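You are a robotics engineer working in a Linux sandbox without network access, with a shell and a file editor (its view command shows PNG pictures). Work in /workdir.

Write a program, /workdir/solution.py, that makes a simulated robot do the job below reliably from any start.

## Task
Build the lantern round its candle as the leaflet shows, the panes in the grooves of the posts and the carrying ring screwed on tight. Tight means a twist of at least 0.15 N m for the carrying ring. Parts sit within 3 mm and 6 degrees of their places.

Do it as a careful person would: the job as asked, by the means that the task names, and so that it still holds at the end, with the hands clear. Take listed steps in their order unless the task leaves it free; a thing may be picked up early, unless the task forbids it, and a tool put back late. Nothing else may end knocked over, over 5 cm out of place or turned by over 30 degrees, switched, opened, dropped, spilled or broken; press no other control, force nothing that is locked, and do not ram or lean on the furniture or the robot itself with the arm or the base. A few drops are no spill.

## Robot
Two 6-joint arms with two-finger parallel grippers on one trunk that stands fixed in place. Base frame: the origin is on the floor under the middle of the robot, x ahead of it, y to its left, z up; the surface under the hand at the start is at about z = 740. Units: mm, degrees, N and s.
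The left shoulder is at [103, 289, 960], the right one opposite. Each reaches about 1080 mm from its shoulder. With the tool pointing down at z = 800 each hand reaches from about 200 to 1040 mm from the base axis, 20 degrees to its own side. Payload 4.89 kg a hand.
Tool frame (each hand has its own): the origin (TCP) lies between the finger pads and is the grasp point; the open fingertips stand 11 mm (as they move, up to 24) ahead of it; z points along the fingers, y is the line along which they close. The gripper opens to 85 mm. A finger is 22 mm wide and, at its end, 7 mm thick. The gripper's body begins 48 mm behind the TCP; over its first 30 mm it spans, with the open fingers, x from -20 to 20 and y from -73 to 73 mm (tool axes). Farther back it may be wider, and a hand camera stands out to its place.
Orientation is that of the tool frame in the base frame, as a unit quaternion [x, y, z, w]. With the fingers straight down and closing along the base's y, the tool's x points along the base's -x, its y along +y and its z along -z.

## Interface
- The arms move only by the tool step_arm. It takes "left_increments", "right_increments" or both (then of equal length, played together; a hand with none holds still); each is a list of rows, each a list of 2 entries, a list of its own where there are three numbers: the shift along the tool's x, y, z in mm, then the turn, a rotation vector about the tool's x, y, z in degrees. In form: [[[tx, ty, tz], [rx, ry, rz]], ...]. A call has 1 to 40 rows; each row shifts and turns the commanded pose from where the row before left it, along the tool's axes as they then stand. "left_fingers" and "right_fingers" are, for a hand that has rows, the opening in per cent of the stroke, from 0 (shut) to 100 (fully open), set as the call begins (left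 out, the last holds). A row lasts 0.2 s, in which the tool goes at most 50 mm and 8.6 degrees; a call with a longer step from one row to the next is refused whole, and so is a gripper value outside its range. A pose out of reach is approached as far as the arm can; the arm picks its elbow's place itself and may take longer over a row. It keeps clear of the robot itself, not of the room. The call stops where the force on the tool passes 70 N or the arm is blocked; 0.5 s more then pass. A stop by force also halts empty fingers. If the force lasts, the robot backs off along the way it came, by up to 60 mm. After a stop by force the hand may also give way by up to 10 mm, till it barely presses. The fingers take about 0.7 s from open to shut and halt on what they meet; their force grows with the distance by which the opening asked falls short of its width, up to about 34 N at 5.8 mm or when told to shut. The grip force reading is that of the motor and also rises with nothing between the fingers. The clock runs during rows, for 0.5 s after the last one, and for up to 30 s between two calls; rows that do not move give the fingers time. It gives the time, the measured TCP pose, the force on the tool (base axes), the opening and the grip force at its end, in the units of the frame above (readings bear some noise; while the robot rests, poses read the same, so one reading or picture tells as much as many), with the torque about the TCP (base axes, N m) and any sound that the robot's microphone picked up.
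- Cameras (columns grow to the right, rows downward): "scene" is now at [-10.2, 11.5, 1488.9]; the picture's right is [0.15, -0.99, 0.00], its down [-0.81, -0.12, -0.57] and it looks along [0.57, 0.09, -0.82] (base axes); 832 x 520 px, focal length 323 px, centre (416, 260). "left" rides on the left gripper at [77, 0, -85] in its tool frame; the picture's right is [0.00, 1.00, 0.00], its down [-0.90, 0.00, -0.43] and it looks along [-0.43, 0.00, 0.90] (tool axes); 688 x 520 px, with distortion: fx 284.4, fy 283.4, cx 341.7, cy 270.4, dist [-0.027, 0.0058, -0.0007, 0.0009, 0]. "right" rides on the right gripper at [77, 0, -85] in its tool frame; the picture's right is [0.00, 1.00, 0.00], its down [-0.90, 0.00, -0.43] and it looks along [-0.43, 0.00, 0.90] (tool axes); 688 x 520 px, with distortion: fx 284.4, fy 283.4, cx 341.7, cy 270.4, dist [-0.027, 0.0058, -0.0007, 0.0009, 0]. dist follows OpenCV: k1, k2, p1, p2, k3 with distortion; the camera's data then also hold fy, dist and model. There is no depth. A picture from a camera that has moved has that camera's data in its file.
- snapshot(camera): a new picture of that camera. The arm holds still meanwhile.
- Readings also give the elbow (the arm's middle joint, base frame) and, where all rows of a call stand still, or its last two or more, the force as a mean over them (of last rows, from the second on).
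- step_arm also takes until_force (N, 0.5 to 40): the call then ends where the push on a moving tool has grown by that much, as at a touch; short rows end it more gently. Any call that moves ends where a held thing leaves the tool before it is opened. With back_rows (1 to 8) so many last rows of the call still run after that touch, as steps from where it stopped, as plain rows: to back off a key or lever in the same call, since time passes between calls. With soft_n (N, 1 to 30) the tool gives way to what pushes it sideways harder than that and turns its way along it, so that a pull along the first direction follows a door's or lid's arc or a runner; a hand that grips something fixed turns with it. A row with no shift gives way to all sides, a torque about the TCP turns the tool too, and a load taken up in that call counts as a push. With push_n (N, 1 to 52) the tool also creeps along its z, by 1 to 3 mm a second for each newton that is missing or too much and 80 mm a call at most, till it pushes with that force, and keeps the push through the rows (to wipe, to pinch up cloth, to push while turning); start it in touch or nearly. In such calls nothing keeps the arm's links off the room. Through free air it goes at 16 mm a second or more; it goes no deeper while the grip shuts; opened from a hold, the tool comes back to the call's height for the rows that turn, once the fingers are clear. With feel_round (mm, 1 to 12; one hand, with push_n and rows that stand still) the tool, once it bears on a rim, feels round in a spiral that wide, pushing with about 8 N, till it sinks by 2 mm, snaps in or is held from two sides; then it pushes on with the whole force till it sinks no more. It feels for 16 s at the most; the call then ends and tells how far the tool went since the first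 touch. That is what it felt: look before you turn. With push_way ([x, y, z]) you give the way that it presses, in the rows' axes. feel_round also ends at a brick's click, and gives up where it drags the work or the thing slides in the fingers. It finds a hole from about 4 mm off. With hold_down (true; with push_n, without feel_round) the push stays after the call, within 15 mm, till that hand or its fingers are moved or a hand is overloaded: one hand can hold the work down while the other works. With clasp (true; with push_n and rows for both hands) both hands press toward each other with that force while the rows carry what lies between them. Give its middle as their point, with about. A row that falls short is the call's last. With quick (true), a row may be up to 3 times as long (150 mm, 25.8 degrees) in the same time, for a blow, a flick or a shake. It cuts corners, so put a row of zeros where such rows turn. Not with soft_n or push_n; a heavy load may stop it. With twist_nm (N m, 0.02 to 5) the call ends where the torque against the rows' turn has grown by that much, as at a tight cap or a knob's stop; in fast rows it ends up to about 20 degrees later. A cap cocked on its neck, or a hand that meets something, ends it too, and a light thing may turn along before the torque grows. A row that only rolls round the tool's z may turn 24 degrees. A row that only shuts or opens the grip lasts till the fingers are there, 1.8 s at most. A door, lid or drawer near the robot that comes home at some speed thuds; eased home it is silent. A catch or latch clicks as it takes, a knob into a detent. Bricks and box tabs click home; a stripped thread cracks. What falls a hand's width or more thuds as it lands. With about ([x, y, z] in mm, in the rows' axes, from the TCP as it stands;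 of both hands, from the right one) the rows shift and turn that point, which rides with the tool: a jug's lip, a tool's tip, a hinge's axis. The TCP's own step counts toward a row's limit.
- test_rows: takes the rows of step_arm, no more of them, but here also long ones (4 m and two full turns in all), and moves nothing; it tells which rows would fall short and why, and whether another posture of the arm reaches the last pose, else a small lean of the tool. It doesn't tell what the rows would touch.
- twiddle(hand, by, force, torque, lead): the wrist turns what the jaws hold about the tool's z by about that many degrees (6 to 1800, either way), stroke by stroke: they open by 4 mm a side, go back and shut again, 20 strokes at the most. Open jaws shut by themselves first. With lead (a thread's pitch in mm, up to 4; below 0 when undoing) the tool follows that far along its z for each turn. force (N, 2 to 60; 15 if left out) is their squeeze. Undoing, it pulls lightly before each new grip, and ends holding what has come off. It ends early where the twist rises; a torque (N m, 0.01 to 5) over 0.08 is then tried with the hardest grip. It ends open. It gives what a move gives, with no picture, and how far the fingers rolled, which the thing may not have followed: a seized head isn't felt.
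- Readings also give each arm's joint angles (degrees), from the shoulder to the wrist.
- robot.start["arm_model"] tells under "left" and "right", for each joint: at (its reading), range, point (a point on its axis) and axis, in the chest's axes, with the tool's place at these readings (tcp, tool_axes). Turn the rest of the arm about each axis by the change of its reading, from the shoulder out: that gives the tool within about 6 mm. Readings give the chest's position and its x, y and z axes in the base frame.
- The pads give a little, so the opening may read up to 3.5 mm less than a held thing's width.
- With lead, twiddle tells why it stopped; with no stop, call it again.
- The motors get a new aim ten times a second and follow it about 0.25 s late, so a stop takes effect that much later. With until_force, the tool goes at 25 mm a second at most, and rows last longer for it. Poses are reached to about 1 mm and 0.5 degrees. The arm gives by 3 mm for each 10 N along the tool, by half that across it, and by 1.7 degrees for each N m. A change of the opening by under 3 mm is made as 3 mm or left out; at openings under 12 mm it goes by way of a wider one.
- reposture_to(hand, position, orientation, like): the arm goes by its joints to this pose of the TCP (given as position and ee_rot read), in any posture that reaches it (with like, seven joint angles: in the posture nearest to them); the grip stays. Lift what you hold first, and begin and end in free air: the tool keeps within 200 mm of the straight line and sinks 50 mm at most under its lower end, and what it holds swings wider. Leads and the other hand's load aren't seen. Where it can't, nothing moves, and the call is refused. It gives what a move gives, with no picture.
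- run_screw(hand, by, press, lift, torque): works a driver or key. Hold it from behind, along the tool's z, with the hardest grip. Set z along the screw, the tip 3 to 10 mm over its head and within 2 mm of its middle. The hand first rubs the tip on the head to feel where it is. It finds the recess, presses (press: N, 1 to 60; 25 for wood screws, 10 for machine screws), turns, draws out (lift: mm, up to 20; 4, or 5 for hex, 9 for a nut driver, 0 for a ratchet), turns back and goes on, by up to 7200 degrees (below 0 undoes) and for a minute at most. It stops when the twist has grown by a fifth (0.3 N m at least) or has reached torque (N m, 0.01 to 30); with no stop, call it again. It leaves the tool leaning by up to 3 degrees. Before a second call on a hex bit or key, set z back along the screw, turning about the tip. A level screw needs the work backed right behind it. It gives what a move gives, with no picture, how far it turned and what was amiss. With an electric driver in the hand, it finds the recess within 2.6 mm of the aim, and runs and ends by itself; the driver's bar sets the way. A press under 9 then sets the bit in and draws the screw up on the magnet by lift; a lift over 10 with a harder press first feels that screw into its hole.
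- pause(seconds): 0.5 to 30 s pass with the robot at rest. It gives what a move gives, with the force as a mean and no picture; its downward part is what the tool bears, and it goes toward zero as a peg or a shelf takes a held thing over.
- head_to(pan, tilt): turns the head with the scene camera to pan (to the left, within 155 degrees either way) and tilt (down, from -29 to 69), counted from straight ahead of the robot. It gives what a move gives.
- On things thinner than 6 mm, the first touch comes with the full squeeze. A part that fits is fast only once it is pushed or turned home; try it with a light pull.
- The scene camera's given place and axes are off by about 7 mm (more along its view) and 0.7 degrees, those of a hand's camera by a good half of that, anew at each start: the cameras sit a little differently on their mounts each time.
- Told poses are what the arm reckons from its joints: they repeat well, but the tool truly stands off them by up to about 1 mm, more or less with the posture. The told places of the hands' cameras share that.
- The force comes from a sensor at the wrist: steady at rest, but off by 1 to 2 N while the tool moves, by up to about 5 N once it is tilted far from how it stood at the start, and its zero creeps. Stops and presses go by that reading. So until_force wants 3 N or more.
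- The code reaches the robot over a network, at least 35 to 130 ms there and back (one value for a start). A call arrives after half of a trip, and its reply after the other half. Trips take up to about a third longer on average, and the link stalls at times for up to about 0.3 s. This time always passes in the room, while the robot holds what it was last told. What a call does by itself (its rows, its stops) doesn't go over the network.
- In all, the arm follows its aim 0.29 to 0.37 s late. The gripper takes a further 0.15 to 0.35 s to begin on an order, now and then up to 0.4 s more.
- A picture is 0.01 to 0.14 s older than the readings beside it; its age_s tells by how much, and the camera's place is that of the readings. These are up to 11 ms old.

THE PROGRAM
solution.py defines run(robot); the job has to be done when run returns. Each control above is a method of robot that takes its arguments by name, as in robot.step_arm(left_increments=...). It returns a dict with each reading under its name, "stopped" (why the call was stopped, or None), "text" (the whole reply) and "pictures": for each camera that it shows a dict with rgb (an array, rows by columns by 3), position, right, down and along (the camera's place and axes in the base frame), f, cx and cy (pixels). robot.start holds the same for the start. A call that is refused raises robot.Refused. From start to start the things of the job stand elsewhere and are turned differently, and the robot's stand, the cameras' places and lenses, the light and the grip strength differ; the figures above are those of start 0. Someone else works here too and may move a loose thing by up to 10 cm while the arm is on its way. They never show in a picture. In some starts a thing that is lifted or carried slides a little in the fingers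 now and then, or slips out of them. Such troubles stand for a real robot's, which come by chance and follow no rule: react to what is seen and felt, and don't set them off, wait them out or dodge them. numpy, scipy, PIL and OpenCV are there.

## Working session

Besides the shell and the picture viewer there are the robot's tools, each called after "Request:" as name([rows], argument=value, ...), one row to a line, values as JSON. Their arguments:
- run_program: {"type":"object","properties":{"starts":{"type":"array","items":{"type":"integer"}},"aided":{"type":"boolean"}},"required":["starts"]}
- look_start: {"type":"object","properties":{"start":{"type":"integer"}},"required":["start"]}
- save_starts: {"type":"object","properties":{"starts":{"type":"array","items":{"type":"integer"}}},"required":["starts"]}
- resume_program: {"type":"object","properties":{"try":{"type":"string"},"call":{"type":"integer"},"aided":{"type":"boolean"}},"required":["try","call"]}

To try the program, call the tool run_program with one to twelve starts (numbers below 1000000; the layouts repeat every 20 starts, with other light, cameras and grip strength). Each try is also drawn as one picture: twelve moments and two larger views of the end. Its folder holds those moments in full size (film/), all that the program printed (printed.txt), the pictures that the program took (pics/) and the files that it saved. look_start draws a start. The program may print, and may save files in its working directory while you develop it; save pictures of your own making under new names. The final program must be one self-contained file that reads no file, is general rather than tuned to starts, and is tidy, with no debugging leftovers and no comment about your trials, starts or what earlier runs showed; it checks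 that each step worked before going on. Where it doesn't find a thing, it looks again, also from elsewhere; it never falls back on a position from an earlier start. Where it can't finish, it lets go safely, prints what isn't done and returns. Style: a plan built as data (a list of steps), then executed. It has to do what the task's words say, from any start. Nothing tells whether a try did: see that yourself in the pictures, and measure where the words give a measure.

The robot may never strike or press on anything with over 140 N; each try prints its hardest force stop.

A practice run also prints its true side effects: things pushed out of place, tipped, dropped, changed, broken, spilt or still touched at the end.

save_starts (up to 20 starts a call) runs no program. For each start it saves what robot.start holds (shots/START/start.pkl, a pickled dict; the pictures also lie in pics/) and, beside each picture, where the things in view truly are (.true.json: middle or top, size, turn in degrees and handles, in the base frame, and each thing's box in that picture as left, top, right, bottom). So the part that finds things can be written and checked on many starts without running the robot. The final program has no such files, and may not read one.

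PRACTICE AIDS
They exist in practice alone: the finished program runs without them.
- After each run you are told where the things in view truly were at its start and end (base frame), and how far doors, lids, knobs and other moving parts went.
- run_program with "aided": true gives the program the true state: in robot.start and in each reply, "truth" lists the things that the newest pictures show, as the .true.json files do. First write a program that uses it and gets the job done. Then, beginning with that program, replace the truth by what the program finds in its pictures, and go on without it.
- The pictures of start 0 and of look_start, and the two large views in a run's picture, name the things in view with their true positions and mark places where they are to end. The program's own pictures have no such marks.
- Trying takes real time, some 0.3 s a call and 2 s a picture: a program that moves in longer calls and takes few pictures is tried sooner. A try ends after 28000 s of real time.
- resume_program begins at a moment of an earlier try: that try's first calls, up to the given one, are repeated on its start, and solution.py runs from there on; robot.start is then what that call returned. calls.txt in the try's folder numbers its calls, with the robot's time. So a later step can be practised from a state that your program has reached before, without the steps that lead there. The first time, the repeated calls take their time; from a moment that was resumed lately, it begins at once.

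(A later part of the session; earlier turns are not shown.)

```bash
cd /workdir; cat src/d_motion.py; cat dev/res.sh dev/hook.py dev/build.sh; cat tmp/ch.py | head -60
```

```text
# ---------------------------------------------------------------- the arms

STROKE = 85.0
CAMERA = shift(77, 0, -85) @ turn(y=-25.5) @ turn(z=90)
UPPER_ARM, FOREARM, WRIST_OFFSET, WRIST_LINK, HAND_LENGTH = 425.0, 392.2, 134.0, 99.7, 242.0
LITTER = 190.0    # the most that a lost part may stand over the table
SAG = 34.0        # how far a carried part may slide down in the fingers
PARKING = [(400, 520, 1120), (330, 700, 1120), (130, 720, 1150)]
STILL = [[0.0, 0.0, 0.0], [0.0, 0.0, 0.0]]


def fingertip(opening):
    """How far the fingertips stand ahead of the TCP."""
    return np.sqrt(57.0 ** 2 - (opening / 2 - 5.5) ** 2) - 33.0


def hand_boxes(opening):
    """The gripper in the tool frame; the last box is its camera."""
    inner, tip = opening / 2, fingertip(opening)
    knuckle = np.array([0, inner + 19, tip - 47])
    pivot = np.array([0, 50 + opening / 12, -66 - opening / 4])
    finger = np.array([box((-11, 11), (inner, inner + 7.5), (tip - 38, tip)),
                       box((-14, 14), (inner + 2, inner + 15), (tip - 52, tip - 29)),
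                       beam(knuckle, pivot, np.array([1.0, 0, 0]), 25, 39)])
    return np.array([*finger, *turn(z=180) @ finger, centred(40, 84, (-80, -54)), centred(76, 84, (-145, -72)),
                     box((-58, -30), (-19, 19), (-128, -81)), box((30, 102), (-23, 23), (-130, -70))])


def edge_on(watcher, worker):
    """From 0 up: how much too flatly one hand's camera sees the plane between the other's fingers."""
    return np.maximum(0, 0.6 - np.abs(unit((watcher @ CAMERA - worker)[..., :3, 3]) @ worker[:3, 1]))


def swept(start, end, fractions, extra_turns=0):
    """Poses between two tool poses; the roll round the tool may take the long way."""
    relative = inverse(start) @ end
    lean = unit(np.cross(UP, relative[:3, 2])) * angle(UP, relative[:3, 2])
    roll = heading((turn(*-lean) @ relative)[:3, 0]) + 360 * extra_turns
    poses = np.array([start @ turn(*lean * f) @ turn(z=roll * f) for f in fractions])
    poses[:, :3, 3] = start[:3, 3] + np.outer(fractions, end[:3, 3] - start[:3, 3])
    return poses


def eased(rows):
    """Fractions of a move that takes at least so many rows, gentle at both ends."""
    count = int(np.ceil(rows)) + 2
    paces = np.minimum(3, np.minimum(np.arange(1, count + 1), np.arange(count, 0, -1)))
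    return np.cumsum(paces) / paces.sum()


class Arm:
    def __init__(self, bench, name):
        self.bench, self.name, self.camera = bench, name, Camera()
        self.side = 1 if name == 'left' else -1
        model = bench.robot.start['arm_model'][name]
        self.shoulder = np.add(model['point'][0], bench.readings['chest position'])
        self.parking = np.array([shift(x, y * self.side, z) @ DOWN for x, y, z in PARKING])
        self.aim = self.pose
        self.load = self.hold = self.held_width = None

    def reading(self, key):
        return np.array(self.bench.readings[f'{self.name}_{key}'], float)

    @property
    def pose(self):
        pose = shift(*self.reading('position'))
        pose[:3, :3] = Rotation.from_quat(self.reading('ee_rot')).as_matrix()
        return self.camera.offset @ pose

    @property
    def opening(self):
        return float(np.clip(self.reading('opening'), 0, STROKE))

    @property
    def other(self):
        return next(arm for arm in self.bench.arms if arm is not self)

    def posture(self, poses):
        """For tool poses: whether each is within easy reach, the last joint, the links' boxes."""
        x, z = poses[..., :3, 0], poses[..., :3, 2]
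        wrist = poses[..., :3, 3] - HAND_LENGTH * z
        out = wrist - self.shoulder
        radius = np.maximum(length(out[..., :2]), WRIST_OFFSET)
        swing = np.arctan2(out[..., 1], out[..., 0]) + self.side * np.arcsin(WRIST_OFFSET / radius)
        ahead = np.stack([np.cos(swing), np.sin(swing), 0 * swing], -1)
        normal = np.cross(UP, ahead)
        inward = -self.side * normal
        link = unit(np.cross(z, normal))
        bend = wrist - WRIST_LINK * link
        far, high = ((bend - self.shoulder) * ahead).sum(-1), bend[..., 2] - self.shoulder[2]
        fold = np.arccos(np.clip((far ** 2 + high ** 2 - UPPER_ARM ** 2 - FOREARM ** 2)
                                 / (2 * UPPER_ARM * FOREARM), -1, 1))
        lift = np.arctan2(far, high) - np.arctan2(FOREARM * np.sin(fold), UPPER_ARM + FOREARM * np.cos(fold))
        droop = np.degrees(lift + fold - np.arctan2(-link[..., 2], (link * ahead).sum(-1)))
        roll = np.degrees(np.arctan2((np.cross(x, link) * z).sum(-1), -(x * link).sum(-1)))
        easy = ((radius > 230) & (np.abs(self.side * np.degrees(swing) - 27) < 82) & (np.degrees(lift) < 70)
                & (np.abs(np.degrees(fold) - 90) < 64) & (np.abs(droop - 105) < 115)
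                & (np.abs((z * normal).sum(-1)) < 0.9) & (np.abs(roll) < 170))
        elbow = self.shoulder + UPPER_ARM * (np.sin(lift)[..., None] * ahead + np.cos(lift)[..., None] * UP)
        links = [beam(self.shoulder + 138 * inward, elbow + 138 * inward, normal, 120),
                 beam(elbow - 70 * inward, elbow + 210 * inward, ahead, 125),
                 beam(elbow + 7 * inward, bend - 127 * inward, normal, 100),
                 beam(bend - 185 * inward, bend, link, 90),
                 beam(bend - 60 * link, wrist, normal, 86),
                 beam(wrist - 60 * z, wrist + 100 * z, link, 80)]
        return easy, roll, grown(np.stack(links, -3), 8)

    def body(self, poses, opening=None, load=None):
        """Boxes round the arm and hand at these tool poses, and round a load, also as it would hang lower."""
        hand = hand_boxes(self.opening if opening is None else opening)
        boxes = [self.posture(poses)[2], poses[..., None, :, :] @ hand]
        if load is not None:
            boxes += [shift(z=-sag) @ poses[..., None, :, :] @ load for sag in (0, SAG)]
        return np.concatenate(boxes, -3)

    def room(self, poses, opening=None, load=None, ignore=(), keep_off=()):
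        """The clearance of the arm at each pose; -99 out of reach."""
        easy = self.posture(poses)[0]
        gaps = np.full(len(poses), -99.0)
        if easy.any():
            movers = self.body(poses[easy], opening, load)
            fixed = np.vstack([self.bench.obstacles(self, ignore), np.reshape(keep_off, (-1, 4, 4))])
            gaps[easy] = np.concatenate([clearance(movers[k:k + 200], fixed) for k in range(0, len(movers), 200)])
        return gaps

    def carried(self):
        """The boxes of the held part in the tool frame."""
        return self.hold @ self.load.shape.boxes if self.load else None

    # ---- moving

    def play(self, path, opening=None, rest=0, **guard):
        """Plays tool poses as rows; tells why they were stopped, if they were."""
        steps = inverse(np.array([self.aim, *path[:-1]])) @ path
        rows = [[step[:3, 3].tolist(), rotation_vector(step).tolist()] for step in steps] + [STILL] * rest
        if opening is not None:
            guard[f'{self.name}_fingers'] = float(np.clip(100 * opening / STROKE, 0, 100))
        for first in range(0, len(rows), 40):
            reply = self.bench.call('step_arm', **{f'{self.name}_increments': rows[first:first + 40]}, **guard)
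            if reply['stopped'] or 'out of reach' in reply['text']:
                return reply['stopped'] or 'its aim is out of reach'
        return None

    def follow(self, path, opening=None, rest=0, **guard):
        """Moves along tool poses; tells whether the guard ended the move."""
        self.check_load()
        begin, stopped = self.aim, self.play(path, opening, rest, **guard)
        felt = bool(stopped and guard and 'out of reach' not in stopped)
        self.aim = self.nearest(begin, path[-1]) if felt else self.pose if stopped else path[-1]
        if not stopped and not guard and length(self.reading('wrist_force')) > 25:
            self.retrace(begin, path)
            stopped = 'it pressed on something'
        if not stopped and self.astray() > 1:
            self.play(self.aim[None], rest=3)
        astray = self.astray()
        if astray > 1:
            self.aim = self.pose
        self.check_load(stopped)
        if stopped and not felt or not stopped and astray > 3:
            raise Trouble(f'the {self.name} arm was stopped: {stopped or "it fell short"}')
        return felt

    def astray(self):
        """How far the tool is off its aim; up to 1 is usual."""
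        error = inverse(self.aim) @ self.pose
        return max(length(error[:3, 3]) / 3.5, length(rotation_vector(error)) / 2)

    def retrace(self, begin, path):
        """Backs along the path to well before where the tool is held up."""
        back = np.array([*path[::-1], begin])
        reached = length(back[:, :3, 3] - self.pose[:3, 3]).argmin()
        far = reached + np.argmax(np.append(length(back[reached:-1, :3, 3] - self.pose[:3, 3]) > 25, True))
        self.aim = self.pose if self.play(back[:far + 1]) else back[far]

    def nearest(self, begin, end):
        """Where the aim stays on a straight move that was ended early."""
        way = end[:3, 3] - begin[:3, 3]
        if length(rotation_vector(inverse(begin) @ end)) > 2:
            return self.pose
        done = (self.pose[:3, 3] - begin[:3, 3]) @ way / max(way @ way, 1e-9)
        return swept(begin, end, [done])[0]

    def check_load(self, stopped=None):
        if self.load is None:
            return
        self.load.pose = self.pose @ self.hold
        if 'left the tool' in (stopped or '') or self.opening < self.held_width - 3:
            lost, self.load, self.aim = self.load, None, self.pose
            lost.found = False
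            raise Trouble(f'the {lost.name} slipped out of the fingers')

    def leg(self, start, end, pace):
        """A straight move at pace mm a row, rolling the way that the last joint allows."""
        for extra_turns in (0, 1, -1):
            coarse = swept(start, end, np.linspace(0, 1, 9), extra_turns)
            if np.abs(np.diff(self.posture(coarse)[1])).max() < 120:
                break
        turned = length(rotation_vector(inverse(coarse[:-1]) @ coarse[1:])).sum()
        rows = max(length(end[:3, 3] - start[:3, 3]) / pace, turned / 8.0)
        return swept(start, end, eased(rows), extra_turns)

    def line(self, goal, pace=15.0, opening=None, rest=0):
        self.follow(self.leg(self.aim, goal, pace), opening, rest)

    def feel(self, goal, force, pace=3.0):
        """Moves straight toward goal till the push grows by force; tells whether it did."""
        rows = int(length(goal[:3, 3] - self.aim[:3, 3]) / pace) + 1
        return self.follow(swept(self.aim, goal, np.arange(1, rows + 1) / rows), until_force=force)

    def grip(self, opening):
        self.follow(self.aim[None], opening)

    def route(self, goal, opening=None):
        """The shortest clear way to goal among straight ones with a few corners.

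        Near the ends each piece of the arm may be as close to each obstacle as it is there.
        """
        load, opening, fixed = self.carried(), max(self.opening, opening or 0), self.bench.obstacles(self)
        ends = self.body(np.array([self.aim, goal]), opening, load)
        snug = np.minimum(separations(ends, fixed), 8) - 1
        strained = not self.posture(self.aim)[0]

        def clear(poses):
            boxes = self.body(poses, opening, load)
            away = np.maximum(length(boxes[:, None, :, :3, 3] - ends[:, :, :3, 3]) - 60, 0)
            return ((self.posture(poses)[0] | strained & (away[:, 0].max(1) == 0)).all()
                    and (separations(boxes, fixed) >= np.minimum(16, (snug + away[..., None] / 6).min(1))).all())

        for stops in detours(self.aim, goal) if snug[1].min() > -5 and self.posture(goal)[0] else ():
            path = np.vstack([self.leg(a, b, 25.0 if self.load else 40.0)
                              for a, b in itertools.pairwise([self.aim, *stops, goal])])
            if clear(path[2::5]) and clear(path) and clear(
                    np.array([swept(a, b, [0.5])[0] for a, b in itertools.pairwise(path)])):
                return path
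        raise Trouble(f'the {self.name} arm finds no clear way')

    def travel(self, goal, opening=None, **guard):
        """Goes to goal round all that is known; the other arm makes way if need be."""
        try:
            path = self.route(goal, opening)
        except Trouble:
            self.other.park(self.body(swept(self.aim, goal, np.linspace(0, 1, 6))))
            path = self.route(goal, opening)
        if self.follow(path, opening, rest=1, **guard):
            self.line(self.aim @ shift(z=-20))
            raise Trouble(f'the {self.name} hand met something')
        self.aim = swept(self.aim, self.pose, [0.25])[0]
        if length(self.aim[:3, 3] - goal[:3, 3]) > 1.5:
            self.line(goal, rest=1)

    def settle(self, goal, spot):
        """Goes to goal and trims the aim till the spot of the tool frame stands where it should."""
        self.line(goal, 8.0)
        for _ in range(3):
            error = (moved(goal, spot[None]) - moved(self.pose, spot[None]))[0]
            if np.abs(error[:2]).max() < 0.55:
                break
            self.follow((shift(*error) @ self.aim)[None])

    def rise(self):
        """Lifts the hand, feeling its way, till it is above all that may lie on the table."""
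        boxes = [*self.aim @ hand_boxes(self.opening), *(self.load.boxes if self.load else ())]
        lift = self.bench.level + LITTER + 15 - bottom(boxes)
        if lift > 5:
            ways = np.vstack([UP, circle(0.25, 1, 8), circle(0.6, 1, 8)])
            paths = np.array([[shift(*lift * share * way) @ self.aim for share in (0.15, 0.3, 0.5, 0.75, 1)]
                              for way in ways])
            gaps = self.room(paths.reshape(-1, 4, 4), load=self.carried()).reshape(len(ways), -1).min(1)
            with suppress(Trouble):
                self.feel(paths[np.minimum(gaps, 3).argmax(), -1], 12, 5.0)

    def park(self, keep_off=(), second=False):
        """Goes to the first of its waiting places that is clear; the other arm goes first if it is in the way."""
        room = self.room(self.parking, STROKE, self.carried(), keep_off=keep_off)
        there = length((self.parking - self.aim)[:, :3, 3]) < 5
        best, opening = (np.minimum(room, 30) + 5 * there).argmax(), None if self.load else STROKE
        if there[best]:
            return
        try:
            path = self.route(self.parking[best], opening)
        except Trouble:
            if second:
                raise
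            self.other.park(second=True)
            path = self.route(self.parking[best], opening)
        self.follow(path, opening)


def detours(start, goal):
    """Lists of corner poses between start and goal, the short and low ones first."""
    def at_height(pose, z):
        return [shift(z=z - pose[2, 3]) @ pose] if z > pose[2, 3] + 5 else []

    def cost(stops):
        points = np.array([pose[:3, 3] for pose in (start, *stops, goal)])
        return length(np.diff(points, axis=0)).sum() + 25 * len(stops)

    def beside(pose):
        return shift(*RANDOM.normal(0, 25, 2), RANDOM.uniform(0, 40)) @ pose if RANDOM.random() < 0.4 else pose

    heights = sorted({start[2, 3] + rise for rise in (0, 25, 60, 110, 170, 250, 340)}
                     | {goal[2, 3] + rise for rise in (0, 25, 60, 110)})
    ways = [[]] + [at_height(start, z) + at_height(goal, z) for z in heights]
    for z in RANDOM.choice(heights, 300):
        corner = (start, goal)[RANDOM.integers(2)].copy()
        mix = RANDOM.uniform(-0.1, 1.1)
        corner[:2, 3] = mix * start[:2, 3] + (1 - mix) * goal[:2, 3] + RANDOM.normal(0, 80, 2)
        corner[2, 3] = z
        first, last = beside(start), beside(goal)
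        stops = [first, *at_height(first, z), *[corner] * (RANDOM.random() < 0.7), *at_height(last, z), last]
        ways.append([stop for stop in stops if stop is not start and stop is not goal])
    return sorted(ways, key=cost)
#!/bin/bash
# build a program that goes on from any of RUN:CALL ..., chosen by the robot's time
cd /workdir; cat > tmp/res.py <<F
def dev_run(robot):
    def off(e):
        run,n=e.split(':'); return min(abs(float(l.split()[1])-robot.start['time_s']) for l in open(f'/workdir/runs/{run}/calls.txt') if l.split()[0]==n)
    run,n=min('$*'.split(),key=off).split(':'); P('## resume',run,n)
    execute(resumed(robot,run,int(n)))
F
dev/build.sh tmp/res.py


# ======== development hooks ========
import pickle, time, traceback, functools, os
np.set_printoptions(suppress=True, precision=1, linewidth=220)
TN={'battery candle':CANDLE,'corner post':POST,'framed pane':PANE,'lantern roof':ROOF,'vent hood':HOOD,'carrying ring':RING,'pane holder':PANE_HOLDER,'post holder':POST_HOLDER,'leaflet':LEAFLET,'lantern base':BASE}
class G: n=0; t=0; truth=[]; job=None; log=[]; states={}; depth=0
_print=print
def print(*a,**k):
    if not str(a[0] if a else '').startswith(('Trouble:','Not done')): _print(*a,**k)
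def P(*a):
    line=f'[{G.n:3d} {G.t:5.0f}] '+' '.join(map(str,a))
    if os.environ.get('REPLAY') or str(a[0])[:2] in ('!!','en','BA','RE','##') or getattr(G,'loud',0): print(line[:170],flush=True)
    if not os.environ.get('REPLAY'): open('dev.txt','a').write(line+'\n')
def six(p): return np.r_[p[:3,3],rotation_vector(p)]
def tr(thing):
    T=[t for t in G.truth if TN[t['name']] is thing.shape]
    if not T: return ''
    t=min(T,key=lambda t:length(thing.middle-t['centre'])); return f" true {t['centre']} tilt {t['tilt']} d={thing.middle-t['centre']}"
class Rec:
    def __init__(s,r): s._r=r; s.start=r.start; s.Refused=r.Refused; G.log.append(('start',None,pack(r.start)))
    def __getattr__(s,name):
        def f(**k):
            G.n+=1
            try: o=getattr(s._r,name)(**k)
            except s.Refused as e: G.log.append((name,None,str(e))); P('REFUSED',e); raise
            if o.get('truth'): G.truth=o['truth']
            G.t=o.get('time_s',G.t); G.log.append((name,k.get('camera'),pack(o),k))
            if o.get('stopped') and 'as much as was asked' not in o['stopped']: P('STOP',o['stopped'][:110])
            if o.get('sound') or o.get('sounds'): P('SOUND',o.get('sound') or o.get('sounds'))
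            return o
        return f
def pack(o):
    o=dict(o); o['pictures']={c:{**p,'rgb':cv2.imencode('.png',np.asarray(p['rgb']))[1]} for c,p in (o.get('pictures') or {}).items()}; return o
def wrap(cls,name,before=None,after=None):
    f=getattr(cls,name)
    @functools.wraps(f)
    def g(*a,**k):
        if before:
            m=before(*a,**k)
            if m: P(m)
        try: r=f(*a,**k)
        except Trouble as e:
            if not getattr(e,'shown',0): e.shown=1; P(f'!! {name}: {type(e).__name__} {e}')
            raise
        if after:
            m=after(r,*a,**k)
            if m: P(m)
        return r
    setattr(cls,name,g)
_agree=agreement
def agreement(pictures,thing,others):
    G.agree=_agree(pictures,thing,others); return G.agree
G.agree=Marks(); G.marks=[]
_measure=measure
def measure(pictures,thing,others,*a,**k):
    r=_measure(pictures,thing,others,*a,**k); G.agree=r[1]; G.marks.append(r[1]); return r
MK=lambda m: f'{m.colours:.2f}/{m.outline:.2f}/{m.clarity:.2f}'
AG=lambda: MK(G.agree)
def state(job):
    b=job.bench; ix=lambda t: None if t is None else b.things.index(t)
    return dict(table=b.table,head=vars(b.head).copy(),things=[(t.pose,t.found,ix(t.support),t.slack) for t in b.things],arms=[dict(aim=a.aim,cam=vars(a.camera).copy(),load=ix(a.load),hold=a.hold,w=a.held_width) for a in b.arms],placed={PLAN.index(s):ix(t) for s,t in job.placed.items()},wary=b.wary,carry=(c:=job.hands.carry) and (b.arms.index(c.arm),ix(c.part),vars(c.grip).copy(),c.goal))
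def restore(job,s):
    b=job.bench; th=lambda i: None if i is None else b.things[i]
    b.table=s['table']; vars(b.head).update(s['head'])
    for t,(p,f,u,k) in zip(b.things,s['things']): t.pose,t.found,t.support,t.slack=p,f,th(u),k
    for a,d in zip(b.arms,s['arms']): a.aim=d['aim']; vars(a.camera).update(d['cam']); a.load=th(d['load']); a.hold=d['hold']; a.held_width=d['w']
    c=s.get('carry'); job.hands.carry=c and Carry(b.arms[c[0]],th(c[1]),Grip(**c[2]),c[3]); b.wary=s.get('wary',False)
    job.placed={PLAN[k]:th(i) for k,i in s['placed'].items()}
def _b_call(b,control,**k):
    if G.job: G.states[G.n]=state(G.job)
wrap(Bench,'call',_b_call)
_init=Job.__init__
def _ji(s,robot): _init(s,robot); G.job=s
Job.__init__=_ji
wrap(Bench,'locate',before=lambda b,t,pics: setattr(G,'was',t.middle),after=lambda r,b,t,pics,*a,**k: f'locate {t.name} {r} {len(pics)}p {t.middle} z.z={t.pose[2,2]:.2f}{tr(t)}' if (G.n>8 and length(G.was-t.middle)>5 or not r) else None)
_cand=Bench.candidates
def _c2(b,t,pics,rests,tumbled=False):
    r=list(_cand(b,t,pics,rests,tumbled))
    if G.n>8: P(f' cand {t.name} {len(pics)}p tumbled={tumbled}',' | '.join(f'{MK(m)} {x.middle.round()} {x.pose[2,2]:.2f}' for x,m in sorted(r,key=lambda e:-e[1].merit)[:2]))
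    return r
Bench.candidates=_c2
wrap(Bench,'hunt',before=lambda b,t,*a: f'hunt {t.name} from {t.middle}',after=lambda r,b,t,*a: f'## hunted {t.name} {AG()} {t.middle} z.z={t.pose[2,2]:.2f} in {t.support and t.support.name}{tr(t)}')
wrap(Bench,'confirm',after=lambda r,b,t,pics,*a,**k: f'confirm {t.name} NO {AG()} {t.middle}{tr(t)}' if not r else f'confirm {t.name} weak {AG()}' if G.agree.worst<.62 else None)
wrap(Bench,'calibrate',after=lambda r,b,a: f'cal {a.name} {np.round(six(a.camera.pose),2)} base {six(r[0])}')
wrap(Bench,'survey',after=lambda r,b: f'survey head {six(b.head.pose)} table {corners(b.table).min(0)} {corners(b.table).max(0)} leaflet {six(b.things[0].pose)}')
wrap(Job,'do',before=lambda j,s: f'== {s.title}')
wrap(Hands,'sight',after=lambda r,j,t,pics: f'sight {MK(G.marks[-1])} {t.middle} tilt {angle(t.pose[:3,2],UP):.1f}{tr(t)}')
wrap(Hands,'grasp',before=lambda j,c: f'take {c.arm.name} {c.part.name} cost {c.grip.cost:.0f} tool tilt {angle((c.part.pose@c.grip.pose)[:3,2],-UP):.0f}',after=lambda r,j,c: f'held {c.arm.opening} F {c.arm.reading("grip_force")} {six(c.arm.hold@c.grip.pose)}')
_fit=fit
def fit(pictures,things,freedoms,*a,**k):
    _fit(pictures,things,freedoms,*a,**k); G.fitted=things[-1].pose; G.pics=pictures
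def _rel(arm,pose,g):
    t=arm.load; d=inverse(arm.pose)@pose; return np.r_[(moved(d,t.foot[None])-moved(g,t.foot[None]))[0],rotation_vector(d@inverse(g))]
wrap(Hands,'measure_load',after=lambda r,j,arm,pics,g,*x: f'in hand seen {_rel(arm,G.fitted,g)} used {_rel(arm,arm.load.pose,g)[:3]} ag {MK(_agree(G.pics,replace(arm.load,pose=G.fitted),j.bench.known(arm.load)))}{tr(arm.load)}')
def _mb(j,arm,seat): G.base=j.bench.base.pose
wrap(Job,'look_at_lantern',_mb,lambda r,j,arm,seat: f'BASE MOVED {six(j.bench.base.pose)}' if j.bench.base.pose is not G.base else None)
wrap(Arm,'feel',after=lambda r,a,goal,force,*x,**k: f'feel {"touch" if r else "free"} z {a.pose[2,3]:.1f} left {length(goal[:3,3]-a.pose[:3,3]):.1f} F {a.reading("wrist_force")}' if r or a.load else None)
wrap(Hands,'lower',after=lambda r,h,c,p,d,pr: None if r else f'miss {p}')
wrap(Hands,'sound',before=lambda h,c: setattr(G,'z',c.part.pose[2,3]),after=lambda r,h,c: f'sounded {c.part.pose[2,3]-G.z:.1f} tips {bottom(c.arm.pose@hand_boxes(c.grip.width))-h.bench.level-c.part.pose[2,3]+G.z:.1f}')
wrap(Hands,'slide',before=lambda h,t: f'## slide {t.name} {t.middle}',after=lambda r,h,t: f'## slid to {t.middle}')
wrap(Job,'straighten',before=lambda j,a: '## straighten')
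wrap(Hands,'lay',before=lambda h,t,*a: f'lay {t.name}')
wrap(Hands,'hand_over',before=lambda h,t,*a: f'## hand over {t.name}')
wrap(Job,'check',after=lambda r,j,s,t,pics: f'check {r} {MK(G.marks[-2])} free {MK(G.marks[-1])}{tr(t)}')
wrap(Arm,'follow',after=lambda r,a,path,*x,**k: f'twist {a.reading("moment")[2]:.2f} roll {a.posture(a.pose)[1]:.0f} z {a.pose[2,3]:.1f} o {a.opening}' if k.get('rest')==2 or 'twist_nm' in k else None)
for _c,_n in ((Arm,'travel'),(Arm,'park'),(Arm,'line'),(Job,'set_in'),(Job,'screw'),(Job,'fetch'),(Job,'watch'),(Job,'find_lost')): wrap(_c,_n)
_run=run
def run(robot):
    t0=time.time()
    try: (globals().get('dev_run') or _run)(Rec(robot))
    except Exception: traceback.print_exc(file=__import__('sys').stdout)
    finally:
        if not os.environ.get('REPLAY'): pickle.dump((G.log,G.states),open('log.pkl','wb'))
        P('end; placed',G.job and len(G.job.placed),'real',round(time.time()-t0),'cpu',round(time.process_time()))
def resumed(robot,run,n):
    import glob
    log,states=pickle.load(open(f'/workdir/runs/{run}/log.pkl','rb'))
    last=next(e[2] for e in log[n::-1] if isinstance(e[2],dict) and 'left_position' in e[2])
    robot.start={**log[0][2],**last}
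    G.log[:]=log[:n+1]; G.states.update({k:v for k,v in states.items() if k<=n}); G.n=n
    job=Job(robot); restore(job,states[n]); return job
def execute(job):
    for step in PLAN:
        if step not in job.placed and not job.persist(job.do,step): break
    job.stand_down()
#!/bin/bash
cd /workdir; if [ "$1" = final ]; then cat src/*.py > solution.py; else cat src/*.py dev/hook.py $@ > solution.py; fi
python3 -c "import ast;ast.parse(open('/workdir/solution.py').read())" && wc -l solution.py
CHANCE={'pane':.6,'post':.15,'roof':.6,'candle':.4,'vent hood':.4,'carrying ring':.3}; FAR={'pane':.12,'roof':.5,'candle':.6}
```

```bash
cd /workdir; cat src/b_models.py; ls runs | tail -30
```

```text
# ---------------------------------------------------------------- the lantern kit

CORNERS = list(itertools.product((-50, 50), repeat=2))
POST_ENDS = (UPRIGHT, shift(z=164) @ DOWN)
PANE_ENDS = (UPRIGHT, shift(z=139) @ DOWN)
HOOD_SIDES = (UPRIGHT, shift(z=11) @ DOWN)

BASE = Shape(
    [block(IRON, centred(132, 132, (2.5, 26))),
     *hoop(BRASS, 26.1, itertools.product((0, 4.3), (26, 33.4)))],
    [centred(132, 132, (0, 26)), *octagon(60, (26, 34))], spun(90),
    [rectangle(9, 9, 26) + (x, y, 0) for x, y in CORNERS])

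CANDLE = Shape(
    [lathed(WAX, (25, 1), (25, 67.5), (23.6, 70.2)), lathed(BRASS, (1, 70.2), (3.8, 76), (1, 88))],
    [*octagon(50, (0, 70)), centred(6, 6, (70, 89))], spun(30))

POST = Shape(
    [block(IRON, centred(16, 16, (12, 152))), block(IRON, centred(8, 8, (0, 164)))],
    [centred(16, 16, (12, 152)), centred(8, 8, (0, 164))], [end @ spin for end in POST_ENDS for spin in spun(90)])

PANE = Shape(
    [block(BRASS, shift(x) @ centred(7.5, 4, (0, 139))) for x in (-41.25, 41.25)]
    + [block(BRASS, centred(75, 4, z)) for z in ((0, 4.3), (134.7, 139))]
    + [block(BRASS, centred(2.8, 3.5, (4.3, 134.7))), block(BRASS, centred(75, 3.5, (68.1, 70.9))),
       block(GLASS, centred(76, 1, (4, 135)))],
    [centred(90, 4, (0, 139))], [end @ spin for end in PANE_ENDS for spin in spun(180)])

ROOF = Shape(
    [block(IRON, centred(132, 132, (0, 15))),
     Solid(IRON, np.vstack([rectangle(118.6, 118.6, 15), rectangle(118.6, 118.6, 17), rectangle(37, 37, 38)])),
     lathed(IRON, (17, 38), (17, 58)), lathed(BRASS, (3, 58), (3, 76))],
    [centred(132, 132, (0, 16)), centred(110, 110, (16, 23)), centred(84, 84, (23, 31)),
     centred(54, 54, (31, 38)), centred(34, 34, (38, 58)), centred(6, 6, (58, 77))], spun(90))

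HOOD = Shape(
    [lathed(BRASS, (26, 0), (26, 8), (3.7, 11))],
    octagon(52, (0, 10)), spun(30), [circle(3.7, 11, 12)])

EYE = shift(z=29) @ turn(x=90)
RING = Shape(
    [lathed(BRASS, (11.7, 0), (11.7, 9.3)), *hoop(BRASS, 15.8, circle(3.5, 0, 12)[:, :2], EYE)],
    [centred(22, 22, (0, 10)), centred(37, 7, (10, 47))], spun(180), pitch=3.0)

POST_HOLDER = Shape([block(WOOD, centred(190, 60, (0, 28)))], [centred(190, 60, (0, 28))], spun(180))
PANE_HOLDER = Shape([block(WOOD, centred(120, 180, (0, 24)))], [centred(120, 180, (0, 24))], spun(180))

SLOTS = {POST: [shift(x, 0, 16) for x in (-72, -24, 24, 72)], PANE: [shift(0, y, 8) for y in (-66, -22, 22, 66)]}

SHEET = shift(-96) @ turn(y=27)
LEAFLET = Shape(
    [block(PAPER, SHEET @ centred(3, 420, (0, 297)))],
    [SHEET @ centred(10, 424, (0, 300)), box((0, 100), (-212, 212), (0, 200))], pitch=6.0)


@dataclass(eq=False)
class Grip:
    """The tool's pose in a part's frame, the part's width there, and how awkward that is."""
    pose: np.ndarray
    width: float
    cost: float


def grips(width, spins, height, leans=(0,), backs=(0,), aside=0, ends=(UPRIGHT,), cost=0):
    """Grips on a spot at that height: the tool leans from the part's axis, stands back from the spot and aside."""
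    return [Grip(end @ shift(z=height) @ turn(z=spin) @ DOWN @ turn(y=sign * lean) @ shift(-sign * aside, 0, -back),
                 width, cost + 2 * lean + 12 * back)
            for end, spin, lean, back in itertools.product(ends, spins, leans, backs)
            for sign in ((1, -1) if lean else (1,))]


def resting(shape, *turns):
    """The shape's poses on a level top when it is turned in these ways."""
    return [shift(z=-moved(pose, shape.points)[:, 2].min()) @ pose for pose in turns]


@dataclass
class Kind:
    """How one sort of part lies, is held and goes home."""
    rests: list     # its poses on a level top, the handiest first
    grips: list
    gape: float     # how much wider than the part the fingers open
    reach: float    # the straight way onto the grip
    depth: float    # the straight way into its place
    mouth: float    # how much of that way it may catch on a rim
    push: float
    play: tuple     # how far it may sit off in the fingers: along and round the tool's x, y and z


ALL_ROUND, FOUR_WAYS, TWO_WAYS = range(0, 360, 15), range(0, 360, 90), (0, 180)
PANE_TOPS = grips(4, TWO_WAYS, 130, ends=PANE_ENDS)
PANE_EDGES = ([end @ shift(x) for end in PANE_ENDS for x in (0, -22, 22)]
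              + [shift(z=z) @ turn(y=side) @ shift(z=-94) for side in (-90, 90) for z in (25, 45, 69.5, 94, 114)])
KINDS = {
    CANDLE: Kind([UPRIGHT, *resting(CANDLE, turn(y=-90))],
                 grips(50, ALL_ROUND, 56) + grips(50, ALL_ROUND, 48, (20, 45, 65, 90), (4, 12)),
                 gape=20, reach=65, depth=7.5, mouth=5, push=5, play=(1.5, 0.8, 4, 0.5, 2, 0.1)),
    POST: Kind(resting(POST, turn(y=-90)),
               grips(16, FOUR_WAYS, 129, ends=POST_ENDS)
               + grips(16, FOUR_WAYS, 135, (20, 45, 65), (0, 8, 14, 18, 20, 22), 5, POST_ENDS)
               + [grip for height in (82, 101, 120, 140)
                  for grip in grips(16, FOUR_WAYS, height, (90,), (0, 8, 14, 17, 19), 0, POST_ENDS)],
               gape=14, reach=75, depth=12, mouth=6, push=5, play=(1.5, 0.8, 4, 0.2, 1.5, 0.03)),
    PANE: Kind(resting(PANE, turn(x=90)),
               PANE_TOPS + grips(4, TWO_WAYS, 130, (0, 25, 50), (0, 9, 17), ends=PANE_EDGES, cost=80),
               gape=10, reach=50, depth=152, mouth=19, push=6, play=(2, 0.8, 3, 0.3, 1.5, 0.2)),
    ROOF: Kind([UPRIGHT], grips(34, ALL_ROUND, 64) + grips(34, ALL_ROUND, 51, (15, 30), (13, 17), -4),
               gape=18, reach=55, depth=12, mouth=6, push=8, play=(1.5, 0.8, 3, 0.5, 2, 3)),
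    HOOD: Kind(list(HOOD_SIDES),
               grips(52, ALL_ROUND, 5, backs=(17,), ends=HOOD_SIDES)
               + grips(52, ALL_ROUND, 5, (15, 30), (17.5, 19), -6, HOOD_SIDES),
               gape=18, reach=40, depth=18, mouth=10, push=5, play=(1.5, 0.8, 2, 1, 2, 0.1)),
    RING: Kind(resting(RING, UPRIGHT, turn(y=-102.6) @ turn(z=90)),
               grips(7, TWO_WAYS, 39)
               + [grip for leans, aside in (((57, 67, 78), 6.3), ((90, 103), 0), ((120, 138), -6.3))
                  for grip in grips(38, (90, 270), 29, leans, (17.5, 18.5, 19.5), aside)],
               gape=16, reach=50, depth=4, mouth=3, push=3, play=(1.5, 0.8, 2, 0.3, 3, 0.2)),
}
054_start139
054_start140
054_start141
054_start142
054_start143
054_start144
054_start145
055_start146
055_start147
055_start148
055_start149
055_start150
055_start151
055_start152
055_start153
055_start154
055_start155
055_start156
055_start157
056_start160
056_start161
056_start162
056_start163
056_start164
056_start165
056_start166
056_start167
056_start168
056_start169
057_start164
```

```bash
cd /workdir; for b in $(ls runs | cut -c1-3 | sort -u); do n=$(ls -d runs/${b}_* | wc -l); if [ $n -ge 6 ]; then echo "== $b n=$n inj=$(cat runs/${b}_*/printed.txt runs/${b}_*/dev.txt 2>/dev/null | grep -ci 'inject\|## drop')"; for d in runs/${b}_*; do f=$d/dev.txt; [ -f $f ] || f=$d/printed.txt; grep -ho 'the [a-z ]* slipped' $f; done | sort | uniq -c | tr '\n' ' '; echo; fi; done; cat dev/inject.py; cat dev/rp.py
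```

```text
== 024 n=8 inj=0

== 025 n=12 inj=0
      1 the carrying ring slipped       1 the post slipped 
== 026 n=12 inj=38
      1 the carrying ring slipped 
== 027 n=12 inj=0
      1 the vent hood slipped 
== 028 n=12 inj=0
      3 the carrying ring slipped       3 the post slipped       2 the roof slipped 
== 031 n=12 inj=0
      1 the candle slipped       1 the carrying ring slipped 
== 032 n=12 inj=0
      1 the candle slipped       1 the carrying ring slipped       1 the roof slipped 
== 034 n=12 inj=54
      6 the carrying ring slipped       1 the post slipped       1 the roof slipped       1 the vent hood slipped 
== 037 n=12 inj=0
      2 the carrying ring slipped       1 the pane slipped       1 the post slipped 
== 043 n=12 inj=26
      1 the carrying ring slipped       2 the pane slipped       3 the post slipped 
== 048 n=12 inj=0
      1 the vent hood slipped 
== 049 n=12 inj=0
      1 the carrying ring slipped       3 the pane slipped       2 the post slipped       2 the vent hood slipped 
== 054 n=10 inj=82
      1 the post slipped 
== 055 n=12 inj=0
      3 the carrying ring slipped       3 the post slipped       2 the roof slipped 
== 056 n=10 inj=60
      1 the post slipped 
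# forced drops for practising the recovery
_set_in=Job.set_in
def _inj(job,step,carry):
    rng=G.__dict__.get('rng') or np.random.default_rng(int(abs(job.bench.base.pose[:2,3].sum())*1000)); G.rng=rng
    done=G.__dict__.get('injected') or {}; G.injected=done
    if done.get(step,0)<1 and rng.random()<CHANCE.get(carry.part.name,0):
        done[step]=1; arm=carry.arm
        path=arm.route(job.hover(carry)@inverse(arm.hold)); f=max(0,rng.uniform(-0.3,FAR.get(carry.part.name,1)))
        if f: arm.follow(path[:max(1,int(f*len(path)))])
        P(f'## DROP {carry.part.name} at {f:.2f} {carry.part.middle}')
        arm.play(np.array([arm.aim]*6),carry.grip.width+14)
        lost,arm.load=arm.load,None; lost.found=False
        raise Trouble('dropped')
    done[step]=1
    return _set_in(job,step,carry)
Job.set_in=_inj
"""Offline: rebuild the job at a call of a logged run."""
import os, pickle, glob, sys
os.environ['REPLAY']='1'
src=''.join(open(f).read() for f in sorted(glob.glob('/workdir/src/*.py')))+open('/workdir/dev/hook.py').read()
exec(compile(src,'sol','exec'),globals())
def unpack(o):
    o=dict(o); o['pictures']={c:{**p,'rgb':cv2.imdecode(p['rgb'],cv2.IMREAD_UNCHANGED)} for c,p in (o.get('pictures') or {}).items()}; return o
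class Fake:
    class Refused(Exception): pass
    def __init__(s,log,n):
        s.log,s.n=log,n; s.start=unpack(log[0][2])
    def __getattr__(s,name):
        def f(**k):
            s.n+=1; e=s.log[s.n]
            assert e[0]==name,(s.n,e[0],name)
            if e[2].get('truth'): G.truth=e[2]['truth']
            return unpack(e[2])
        return f
_L={}
def logof(run):
    if run not in _L: _L[run]=pickle.load(open(f'/workdir/runs/{run}/log.pkl','rb'))
    return _L[run]
def at(run,n):
    """job as it was just before call n+1"""
    log,states=logof(run)
    job=Job(Fake(log,n)); restore(job,states[n]); G.job=None
    job.bench.readings=next(e[2] for e in log[n::-1] if isinstance(e[2],dict) and 'left_position' in e[2])
    return job
def snaps(run): return [(i,e[1]) for i,e in enumerate(logof(run)[0]) if e[0]=='snapshot']
def pic(run,n,job=None):
    j=at(run,n-1); cam=logof(run)[0][n][1]
    arm={'left':j.bench.arms[0],'right':j.bench.arms[1]}.get(cam)
    return j.bench.picture(arm)
def overlay(p,things,others=(),crop=None,scale=2,reach=None,gain=1.0):
    im=np.clip(p.rgb*gain,0,255).astype(np.uint8)
    if crop is None:
        px=np.vstack([p.project(moved(t.pose,t.shape.points)) for t in things]); lo=np.maximum(px.min(0)-15,0).astype(int); hi=np.minimum(px.max(0)+15,im.shape[1::-1]).astype(int); crop=(*lo,*hi)
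    x0,y0,x1,y1=crop; im=cv2.resize(im[y0:y1,x0:x1],None,fx=scale,fy=scale,interpolation=cv2.INTER_CUBIC)
    for t in things:
        e=visible_edges(p,t,others)
        for q,o in zip(p.project(e[0]),e[3]):
            cv2.circle(im,tuple((((q-(x0,y0))+0.5)*scale-0.5).round().astype(int).tolist()),1,(255,0,0) if o else (0,255,255),-1)
    return im
def grid(ims,name,cols=None):
    cols=cols or len(ims); rows=[]
    for k in range(0,len(ims),cols):
        r=ims[k:k+cols]; h=max(i.shape[0] for i in r); rows.append(np.hstack([np.pad(i,((0,h-i.shape[0]),(0,4),(0,0))) for i in r]))
    w=max(r.shape[1] for r in rows); cv2.imwrite(f'/workdir/tmp/{name}.png',np.vstack([np.pad(r,((0,4),(0,w-r.shape[1]),(0,0))) for r in rows])[...,::-1])
def why(arm,pose,opening=None):
    b=arm.bench
    body=arm.body(pose[None],opening,arm.carried())[0]
    names=['table','wall','left','right']+['w1','w2']*b.wary+[t.name for t in b.known(arm.load) for _ in t.shape.boxes]+['other%d'%i for i in range(16)]
    obs=b.obstacles(arm)
    g=separations(body,obs)
    i,j=np.unravel_index(g.argmin(),g.shape)
    return f'easy {arm.posture(pose)[0]} roll {arm.posture(pose)[1]:.0f} gap {g.min():.1f} box {i} {names[j]}'
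```

```bash
cd /workdir; sed -n 284,296p src/f_job.py; for s in 161 164 167 168 169; do echo "== $s"; grep -n '##\|!!' runs/056_start$s/dev.txt | tail -12; done; grep -h survey runs/056_start16[0-3]/dev.txt; sed -n 195,270p src/a_geometry.py
```

```text
            goals = places

    def lay(self, part, goals=None):
        """Sets a part down where there is room round it, in the handiest way that can be managed."""
        for places, home, depth in self.rests(part, goals):
            carry = len(places) and self.choose(part, (places[:, None] @ part.shape.alike).reshape(-1, 4, 4), depth)
            if carry and self.put_down(carry, home, depth):
                return
        if self.holding:
            raise Stuck(f'the {part.name} cannot be set down')
        self.slide(part)

    def put_down(self, carry, home, depth):
== 161
144:[313   778] ## DROP pane at 0.09 [559.1 336.6 898.1]
145:[314   780] !! do: Trouble dropped
149:[326   822] ## hunted pane 0.81/0.99/0.83 [706.2 262.7 743.2] z.z=0.00 in None true [705.0, 263.0, 742.0] tilt 90 d=[ 1.2 -0.3  1.2]
150:[326   822] ## hand over pane
152:[326   822] ## slide pane [706.2 262.7 743.2]
153:[326   822] !! slide: Stuck the pane cannot be taken as it lies
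155:[327   824] ## hand over pane
157:[327   824] ## slide pane [706.2 262.7 743.2]
158:[327   824] !! slide: Stuck the pane cannot be taken as it lies
160:[327   824] ## hand over pane
162:[327   824] ## slide pane [706.2 262.7 743.2]
163:[327   824] !! slide: Stuck the pane cannot be taken as it lies
== 164
179:[394   905] ## DROP pane at 0.00 [584.4 304.9 896.7]
180:[395   907] !! do: Trouble dropped
186:[407   955] ## hunted pane 0.78/0.88/0.72 [563.4 232.8 761.9] z.z=0.31 in None true [564.0, 234.0, 762.0] tilt 108 d=[-0.6 -1.2 -0.1]
187:[407   955] ## hand over pane
189:[407   955] ## slide pane [563.4 232.8 761.9]
190:[407   955] !! slide: Stuck the pane cannot be taken as it lies
192:[407   955] ## hand over pane
194:[407   955] ## slide pane [563.4 232.8 761.9]
195:[407   955] !! slide: Stuck the pane cannot be taken as it lies
197:[407   955] ## hand over pane
199:[407   955] ## slide pane [563.4 232.8 761.9]
200:[407   955] !! slide: Stuck the pane cannot be taken as it lies
== 167
89:[177   438] ## hand over pane
93:[179   460] !! sight: Trouble the pane is not where it was seen
99:[189   505] ## hunted pane 0.88/0.85/0.59 [675.7 226.4 825.2] z.z=0.95 in None true [675.0, 227.0, 825.0] tilt 19 d=[ 0.7 -0.6  0.2]
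100:[189   505] ## hand over pane
102:[189   505] ## slide pane [675.7 226.4 825.2]
103:[189   505] !! slide: Stuck the pane cannot be taken as it lies
105:[189   505] ## hand over pane
107:[189   505] ## slide pane [675.7 226.4 825.2]
108:[189   505] !! slide: Stuck the pane cannot be taken as it lies
110:[189   505] ## hand over pane
112:[189   505] ## slide pane [675.7 226.4 825.2]
113:[189   505] !! slide: Stuck the pane cannot be taken as it lies
== 168
72:[154   365] ## DROP pane at 0.00 [757.5 192.1 893.4]
73:[155   368] !! do: Trouble dropped
77:[167   408] ## hunted pane 0.88/0.91/0.59 [743.2 207.9 825.7] z.z=0.95 in None true [744.0, 209.0, 825.0] tilt 18 d=[-0.8 -1.1  0.7]
78:[167   408] ## hand over pane
80:[167   408] ## slide pane [743.2 207.9 825.7]
81:[167   408] !! slide: Stuck the pane cannot be taken as it lies
83:[167   408] ## hand over pane
85:[167   408] ## slide pane [743.2 207.9 825.7]
86:[167   408] !! slide: Stuck the pane cannot be taken as it lies
88:[167   408] ## hand over pane
90:[167   408] ## slide pane [743.2 207.9 825.7]
91:[167   408] !! slide: Stuck the pane cannot be taken as it lies
== 169
101:[235   563] ## DROP pane at 0.02 [502.5 252.  897.4]
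102:[236   566] !! do: Trouble dropped
108:[248   614] ## hunted pane 0.70/0.96/0.67 [508.  170.6 762.3] z.z=0.28 in None true [509.0, 171.0, 761.0] tilt 106 d=[-1.  -0.4  1.3]
109:[248   614] ## hand over pane
111:[248   614] ## slide pane [508.  170.6 762.3]
112:[248   614] !! slide: Stuck the pane cannot be taken as it lies
114:[248   614] ## hand over pane
116:[248   614] ## slide pane [508.  170.6 762.3]
117:[248   614] !! slide: Stuck the pane cannot be taken as it lies
119:[248   614] ## hand over pane
121:[248   614] ## slide pane [508.  170.6 762.3]
122:[248   614] !! slide: Stuck the pane cannot be taken as it lies
[ 33    74] survey head [-2.6  4.2 -6.5 -0.2 -0.4  0.6] table [ 269.  -579.   715.8] [974.3 776.5 740.8] leaflet [ 761.8 -150.7  743.4    0.9    2.3   -4.4]
[ 33    75] survey head [-5.4  0.   4.8 -0.6  0.5 -0.2] table [ 317.8 -633.8  716.2] [1024.2  721.3  741.2] leaflet [ 818.2 -169.5  740.2   -0.     1.5   -7.2]
[ 33    77] survey head [-0.5 -4.9 15.9 -0.3  0.8  0.5] table [ 269.5 -683.8  716.1] [973.5 673.1 741.1] leaflet [ 762.9 -223.6  742.3    1.     0.9  -17. ]
[ 33    77] survey head [-3.2 -2.8 -0.7 -0.  -0.7  0.2] table [ 365.3 -780.4  716.2] [1073.4  578.   741.2] leaflet [ 901.1 -409.4  740.5   -0.6    0.6   -9.7]
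        enters = np.where(near > 0, np.where(far > 0, 2, cut), 0).max(1)
        leaves = np.where((near <= 0) & (far > 0), cut, 1).min(1)
        return enters < leaves

    def edges(self):
        """The two ends and the two face normals of each edge."""
        normals = self.hull.equations[:, :3]
        for i, neighbours in enumerate(self.hull.neighbors):
            for k, j in enumerate(neighbours):
                if j > i and normals[i] @ normals[j] < 0.9999:
                    yield *self.points[np.delete(self.hull.simplices[i], k)], normals[i], normals[j]

    def skin(self, per_mm2):
        """Points strewn over the surface, and their normals."""
        triangles = self.points[self.hull.simplices]
        areas = length(np.cross(triangles[:, 1] - triangles[:, 0], triangles[:, 2] - triangles[:, 0]))
        which = RANDOM.choice(len(areas), int(self.hull.area * per_mm2) + 1, p=areas / areas.sum())
        mix = RANDOM.dirichlet([1, 1, 1], len(which))
        return (mix[:, None] @ triangles[which])[:, 0], self.hull.equations[which, :3]


def circle(radius, z, sides=36):
    a = np.radians(np.arange(sides) * 360 / sides)
    return np.c_[radius * np.cos(a), radius * np.sin(a), np.full(sides, z)]


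def rectangle(x, y, z):
    return np.array([[x, y, 2 * z], [-x, y, 2 * z], [-x, -y, 2 * z], [x, -y, 2 * z]]) / 2


def block(colour, cuboid):
    return Solid(colour, corners(cuboid))


def lathed(colour, *profile):
    """A round piece from (radius, height) pairs."""
    return Solid(colour, np.vstack([circle(radius, z) for radius, z in profile]))


def hoop(colour, radius, section, pose=np.eye(4), pieces=24):
    """A ring round the pose's z axis; section lists (outward, upward) points of its wall."""
    wall = np.array([(radius + out, 0, up) for out, up in section], float)
    cuts = [moved(pose @ turn(z=k * 360 / pieces), wall) for k in range(pieces + 1)]
    return [Solid(colour, np.vstack(pair)) for pair in itertools.pairwise(cuts)]


class Shape:
    """Solids, boxes that wrap them, the turns that leave it alike, and the outlines of holes in its top."""

    def __init__(self, solids, boxes, alike=(UPRIGHT,), holes=(), pitch=2.0):
        self.solids, self.boxes, self.alike = solids, np.array(boxes), np.array(alike)
        self.points = np.vstack([solid.points for solid in solids])
        self.middle = (self.points.min(0) + self.points.max(0)) / 2
        self.radius = length(self.points - self.middle).max()
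        solids = [solid for solid in solids if solid.colour != GLASS]
        lines = [(*edge, solid.colour) for solid in solids for edge in solid.edges()]
        lines += [(a, b, UP, UP, HOLE) for hole in holes for a, b in zip(hole, np.roll(hole, 1, 0))]
        samples = []
        for a, b, one, other, colour in lines:
            count = max(1, round(length(b - a) / pitch))
            samples += [(a + (b - a) * (k + 0.5) / count, unit(b - a), one, other, [colour] * 3)
                        for k in range(count)]
        at, along, one, other, colour = np.array(samples).transpose(1, 0, 2)
        flush = self.holds(at + 0.3 * unit(one - other)) \
            | self.holds(at - 0.3 * unit(one - other))
        real = (colour[:, 0] == HOLE) | self.holds(at + 0.3 * (one + other)) | ~flush
        self.edge = at[real], along[real], one[real], other[real], colour[real, 0].astype(int)
        density = 900 / sum(solid.hull.area for solid in solids)
        skins = [(*solid.skin(density), solid.colour) for solid in solids]
        at, normal = (np.vstack([skin[k] for skin in skins]) for k in (0, 1))
        colour = np.concatenate([[skin[2]] * len(skin[0]) for skin in skins])
        bare = RANDOM.permutation(np.flatnonzero(~self.holds(at + 0.3 * normal)))
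        self.skin = at[bare], normal[bare], colour[bare]

    def holds(self, points):
        return np.any([solid.holds(points) for solid in self.solids if solid.colour != GLASS], 0)
```

```bash
cd /workdir; grep -n -B12 -A14 'post slipped' runs/056_start162/dev.txt | cut -c1-200 | head -60; tail -8 runs/056_start162/dev.txt | cut -c1-200; grep survey runs/056_start162/dev.txt; ls runs/056_start162 runs/056_start162/film
```

```text
61-[140   350] feel touch z 893.8 left 4.7 F [-0.2 -0.1 -0.8]
62-[141   353] miss (0, 0)
63-[144   355] in hand seen [ 0.  -0.3 -1.  -0.1  0.   0. ] used [-0. -0. -1.] ag 0.94/0.93/0.83 true [539.0, 79.0, 888.0] tilt 0 d=[ 0.7 -0.6  1.3]
64-[146   360] feel free z 902.6 left 0.6 F [-0.6 -0.4 -0.4]
65-[149   365] feel free z 888.9 left 0.3 F [-0.5 -2.   0.4]
66-[150   367] feel touch z 884.1 left 34.9 F [-0.1 -1.1  0.7]
67-[154   371] check True 0.87/0.73/0.60 free 0.95/0.75/0.63 true [540.0, 50.0, 836.0] tilt 0 d=[-0.  -1.4  1.1]
68-[154   371] == stand the near left post in its socket
69-[154   371] take left post cost 0 tool tilt 0
70-[156   378] sight 1.00/0.97/0.69 [339.2 294.3 839.1] tilt 0.3 true [339.0, 296.0, 838.0] tilt 0 d=[ 0.2 -1.7  1.1]
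71-[158   382] sight 0.94/0.96/0.68 [338.8 294.3 839. ] tilt 0.3 true [339.0, 296.0, 838.0] tilt 0 d=[-0.2 -1.7  1. ]
72-[161   391] held 15.9 F 31.8 [ 0.1  0.  -0.5  0.  -0.1  0. ]
73:[162   394] !! follow: Trouble the post slipped out of the fingers
74-[163   395] == stand the near left post in its socket
75-[163   395] hunt post from [337.5 294.6 913.9]
76-[170   410]  cand post 3p tumbled=False 0.87/0.16/0.06 [190. 288. 749.] 0.00 | 0.86/0.13/0.05 [191. 281. 749.] -0.00
77-[170   410]  cand post 3p tumbled=False 0.83/0.13/0.05 [190. 278. 775.] -0.00 | 0.80/0.14/0.05 [194. 236. 775.] 0.00
78-[170   410]  cand post 3p tumbled=True 0.82/0.16/0.06 [190. 261. 787.] 0.20 | 0.85/0.15/0.05 [194. 276. 761.] 0.22
79-[172   443]  cand post 1p tumbled=False 0.79/0.48/0.40 [ 476. -692.  749.] -0.00 | 0.82/0.29/0.15 [ 477. -747.  749.] 0.00
80-[172   443]  cand post 1p tumbled=False 0.79/0.50/0.42 [ 457. -668.  775.] -0.00 | 1.00/0.37/0.16 [ 763. -715.  775.] -0.00
81-[172   443]  cand post 1p tumbled=True 0.91/0.39/0.24 [ 706. -653.  832.] 0.95 | 0.89/0.36/0.22 [ 719. -662.  823.] 0.94
82-[186   495]  cand post 1p tumbled=False 0.92/0.19/0.09 [ 787. -727.  749.] 0.00 | 0.95/0.15/0.09 [ 787. -752.  749.] 0.00
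83-[186   495]  cand post 1p tumbled=False 0.94/0.20/0.10 [ 741. -706.  775.] 0.00 | 0.95/0.14/0.08 [ 764. -719.  775.] 0.00
84-[186   495]  cand post 1p tumbled=True 0.93/0.23/0.15 [ 759. -705.  768.] -0.22 | 0.92/0.18/0.09 [ 763. -694.  770.] 0.19
85-[189   521]  cand post 1p tumbled=False 
86-[189   521]  cand post 1p tumbled=False 
87-[189   521]  cand post 1p tumbled=True 
[222   704] ## slide post [387.8 262.  749.1]
[222   704] !! slide: Stuck the post cannot be taken as it lies
[222   704] == stand the near left post in its socket
[222   704] ## hand over post
[222   704] lay post
[222   704] ## slide post [387.8 262.  749.1]
[222   704] !! slide: Stuck the post cannot be taken as it lies
[223   737] end; placed 4 real 1278 cpu 334
[ 33    77] survey head [-0.5 -4.9 15.9 -0.3  0.8  0.5] table [ 269.5 -683.8  716.1] [973.5 673.1 741.1] leaflet [ 762.9 -223.6  742.3    1.     0.9  -17. ]
runs/056_start162:
calls.txt
dev.txt
film
film.png
log.pkl
pics
printed.txt
solution.py

runs/056_start162/film:
00_0s.png
01_25s.png
02_56s.png
03_109s.png
04_138s.png
05_176s.png
06_221s.png
07_280s.png
08_355s.png
09_443s.png
10_564s.png
11_737s.png
```

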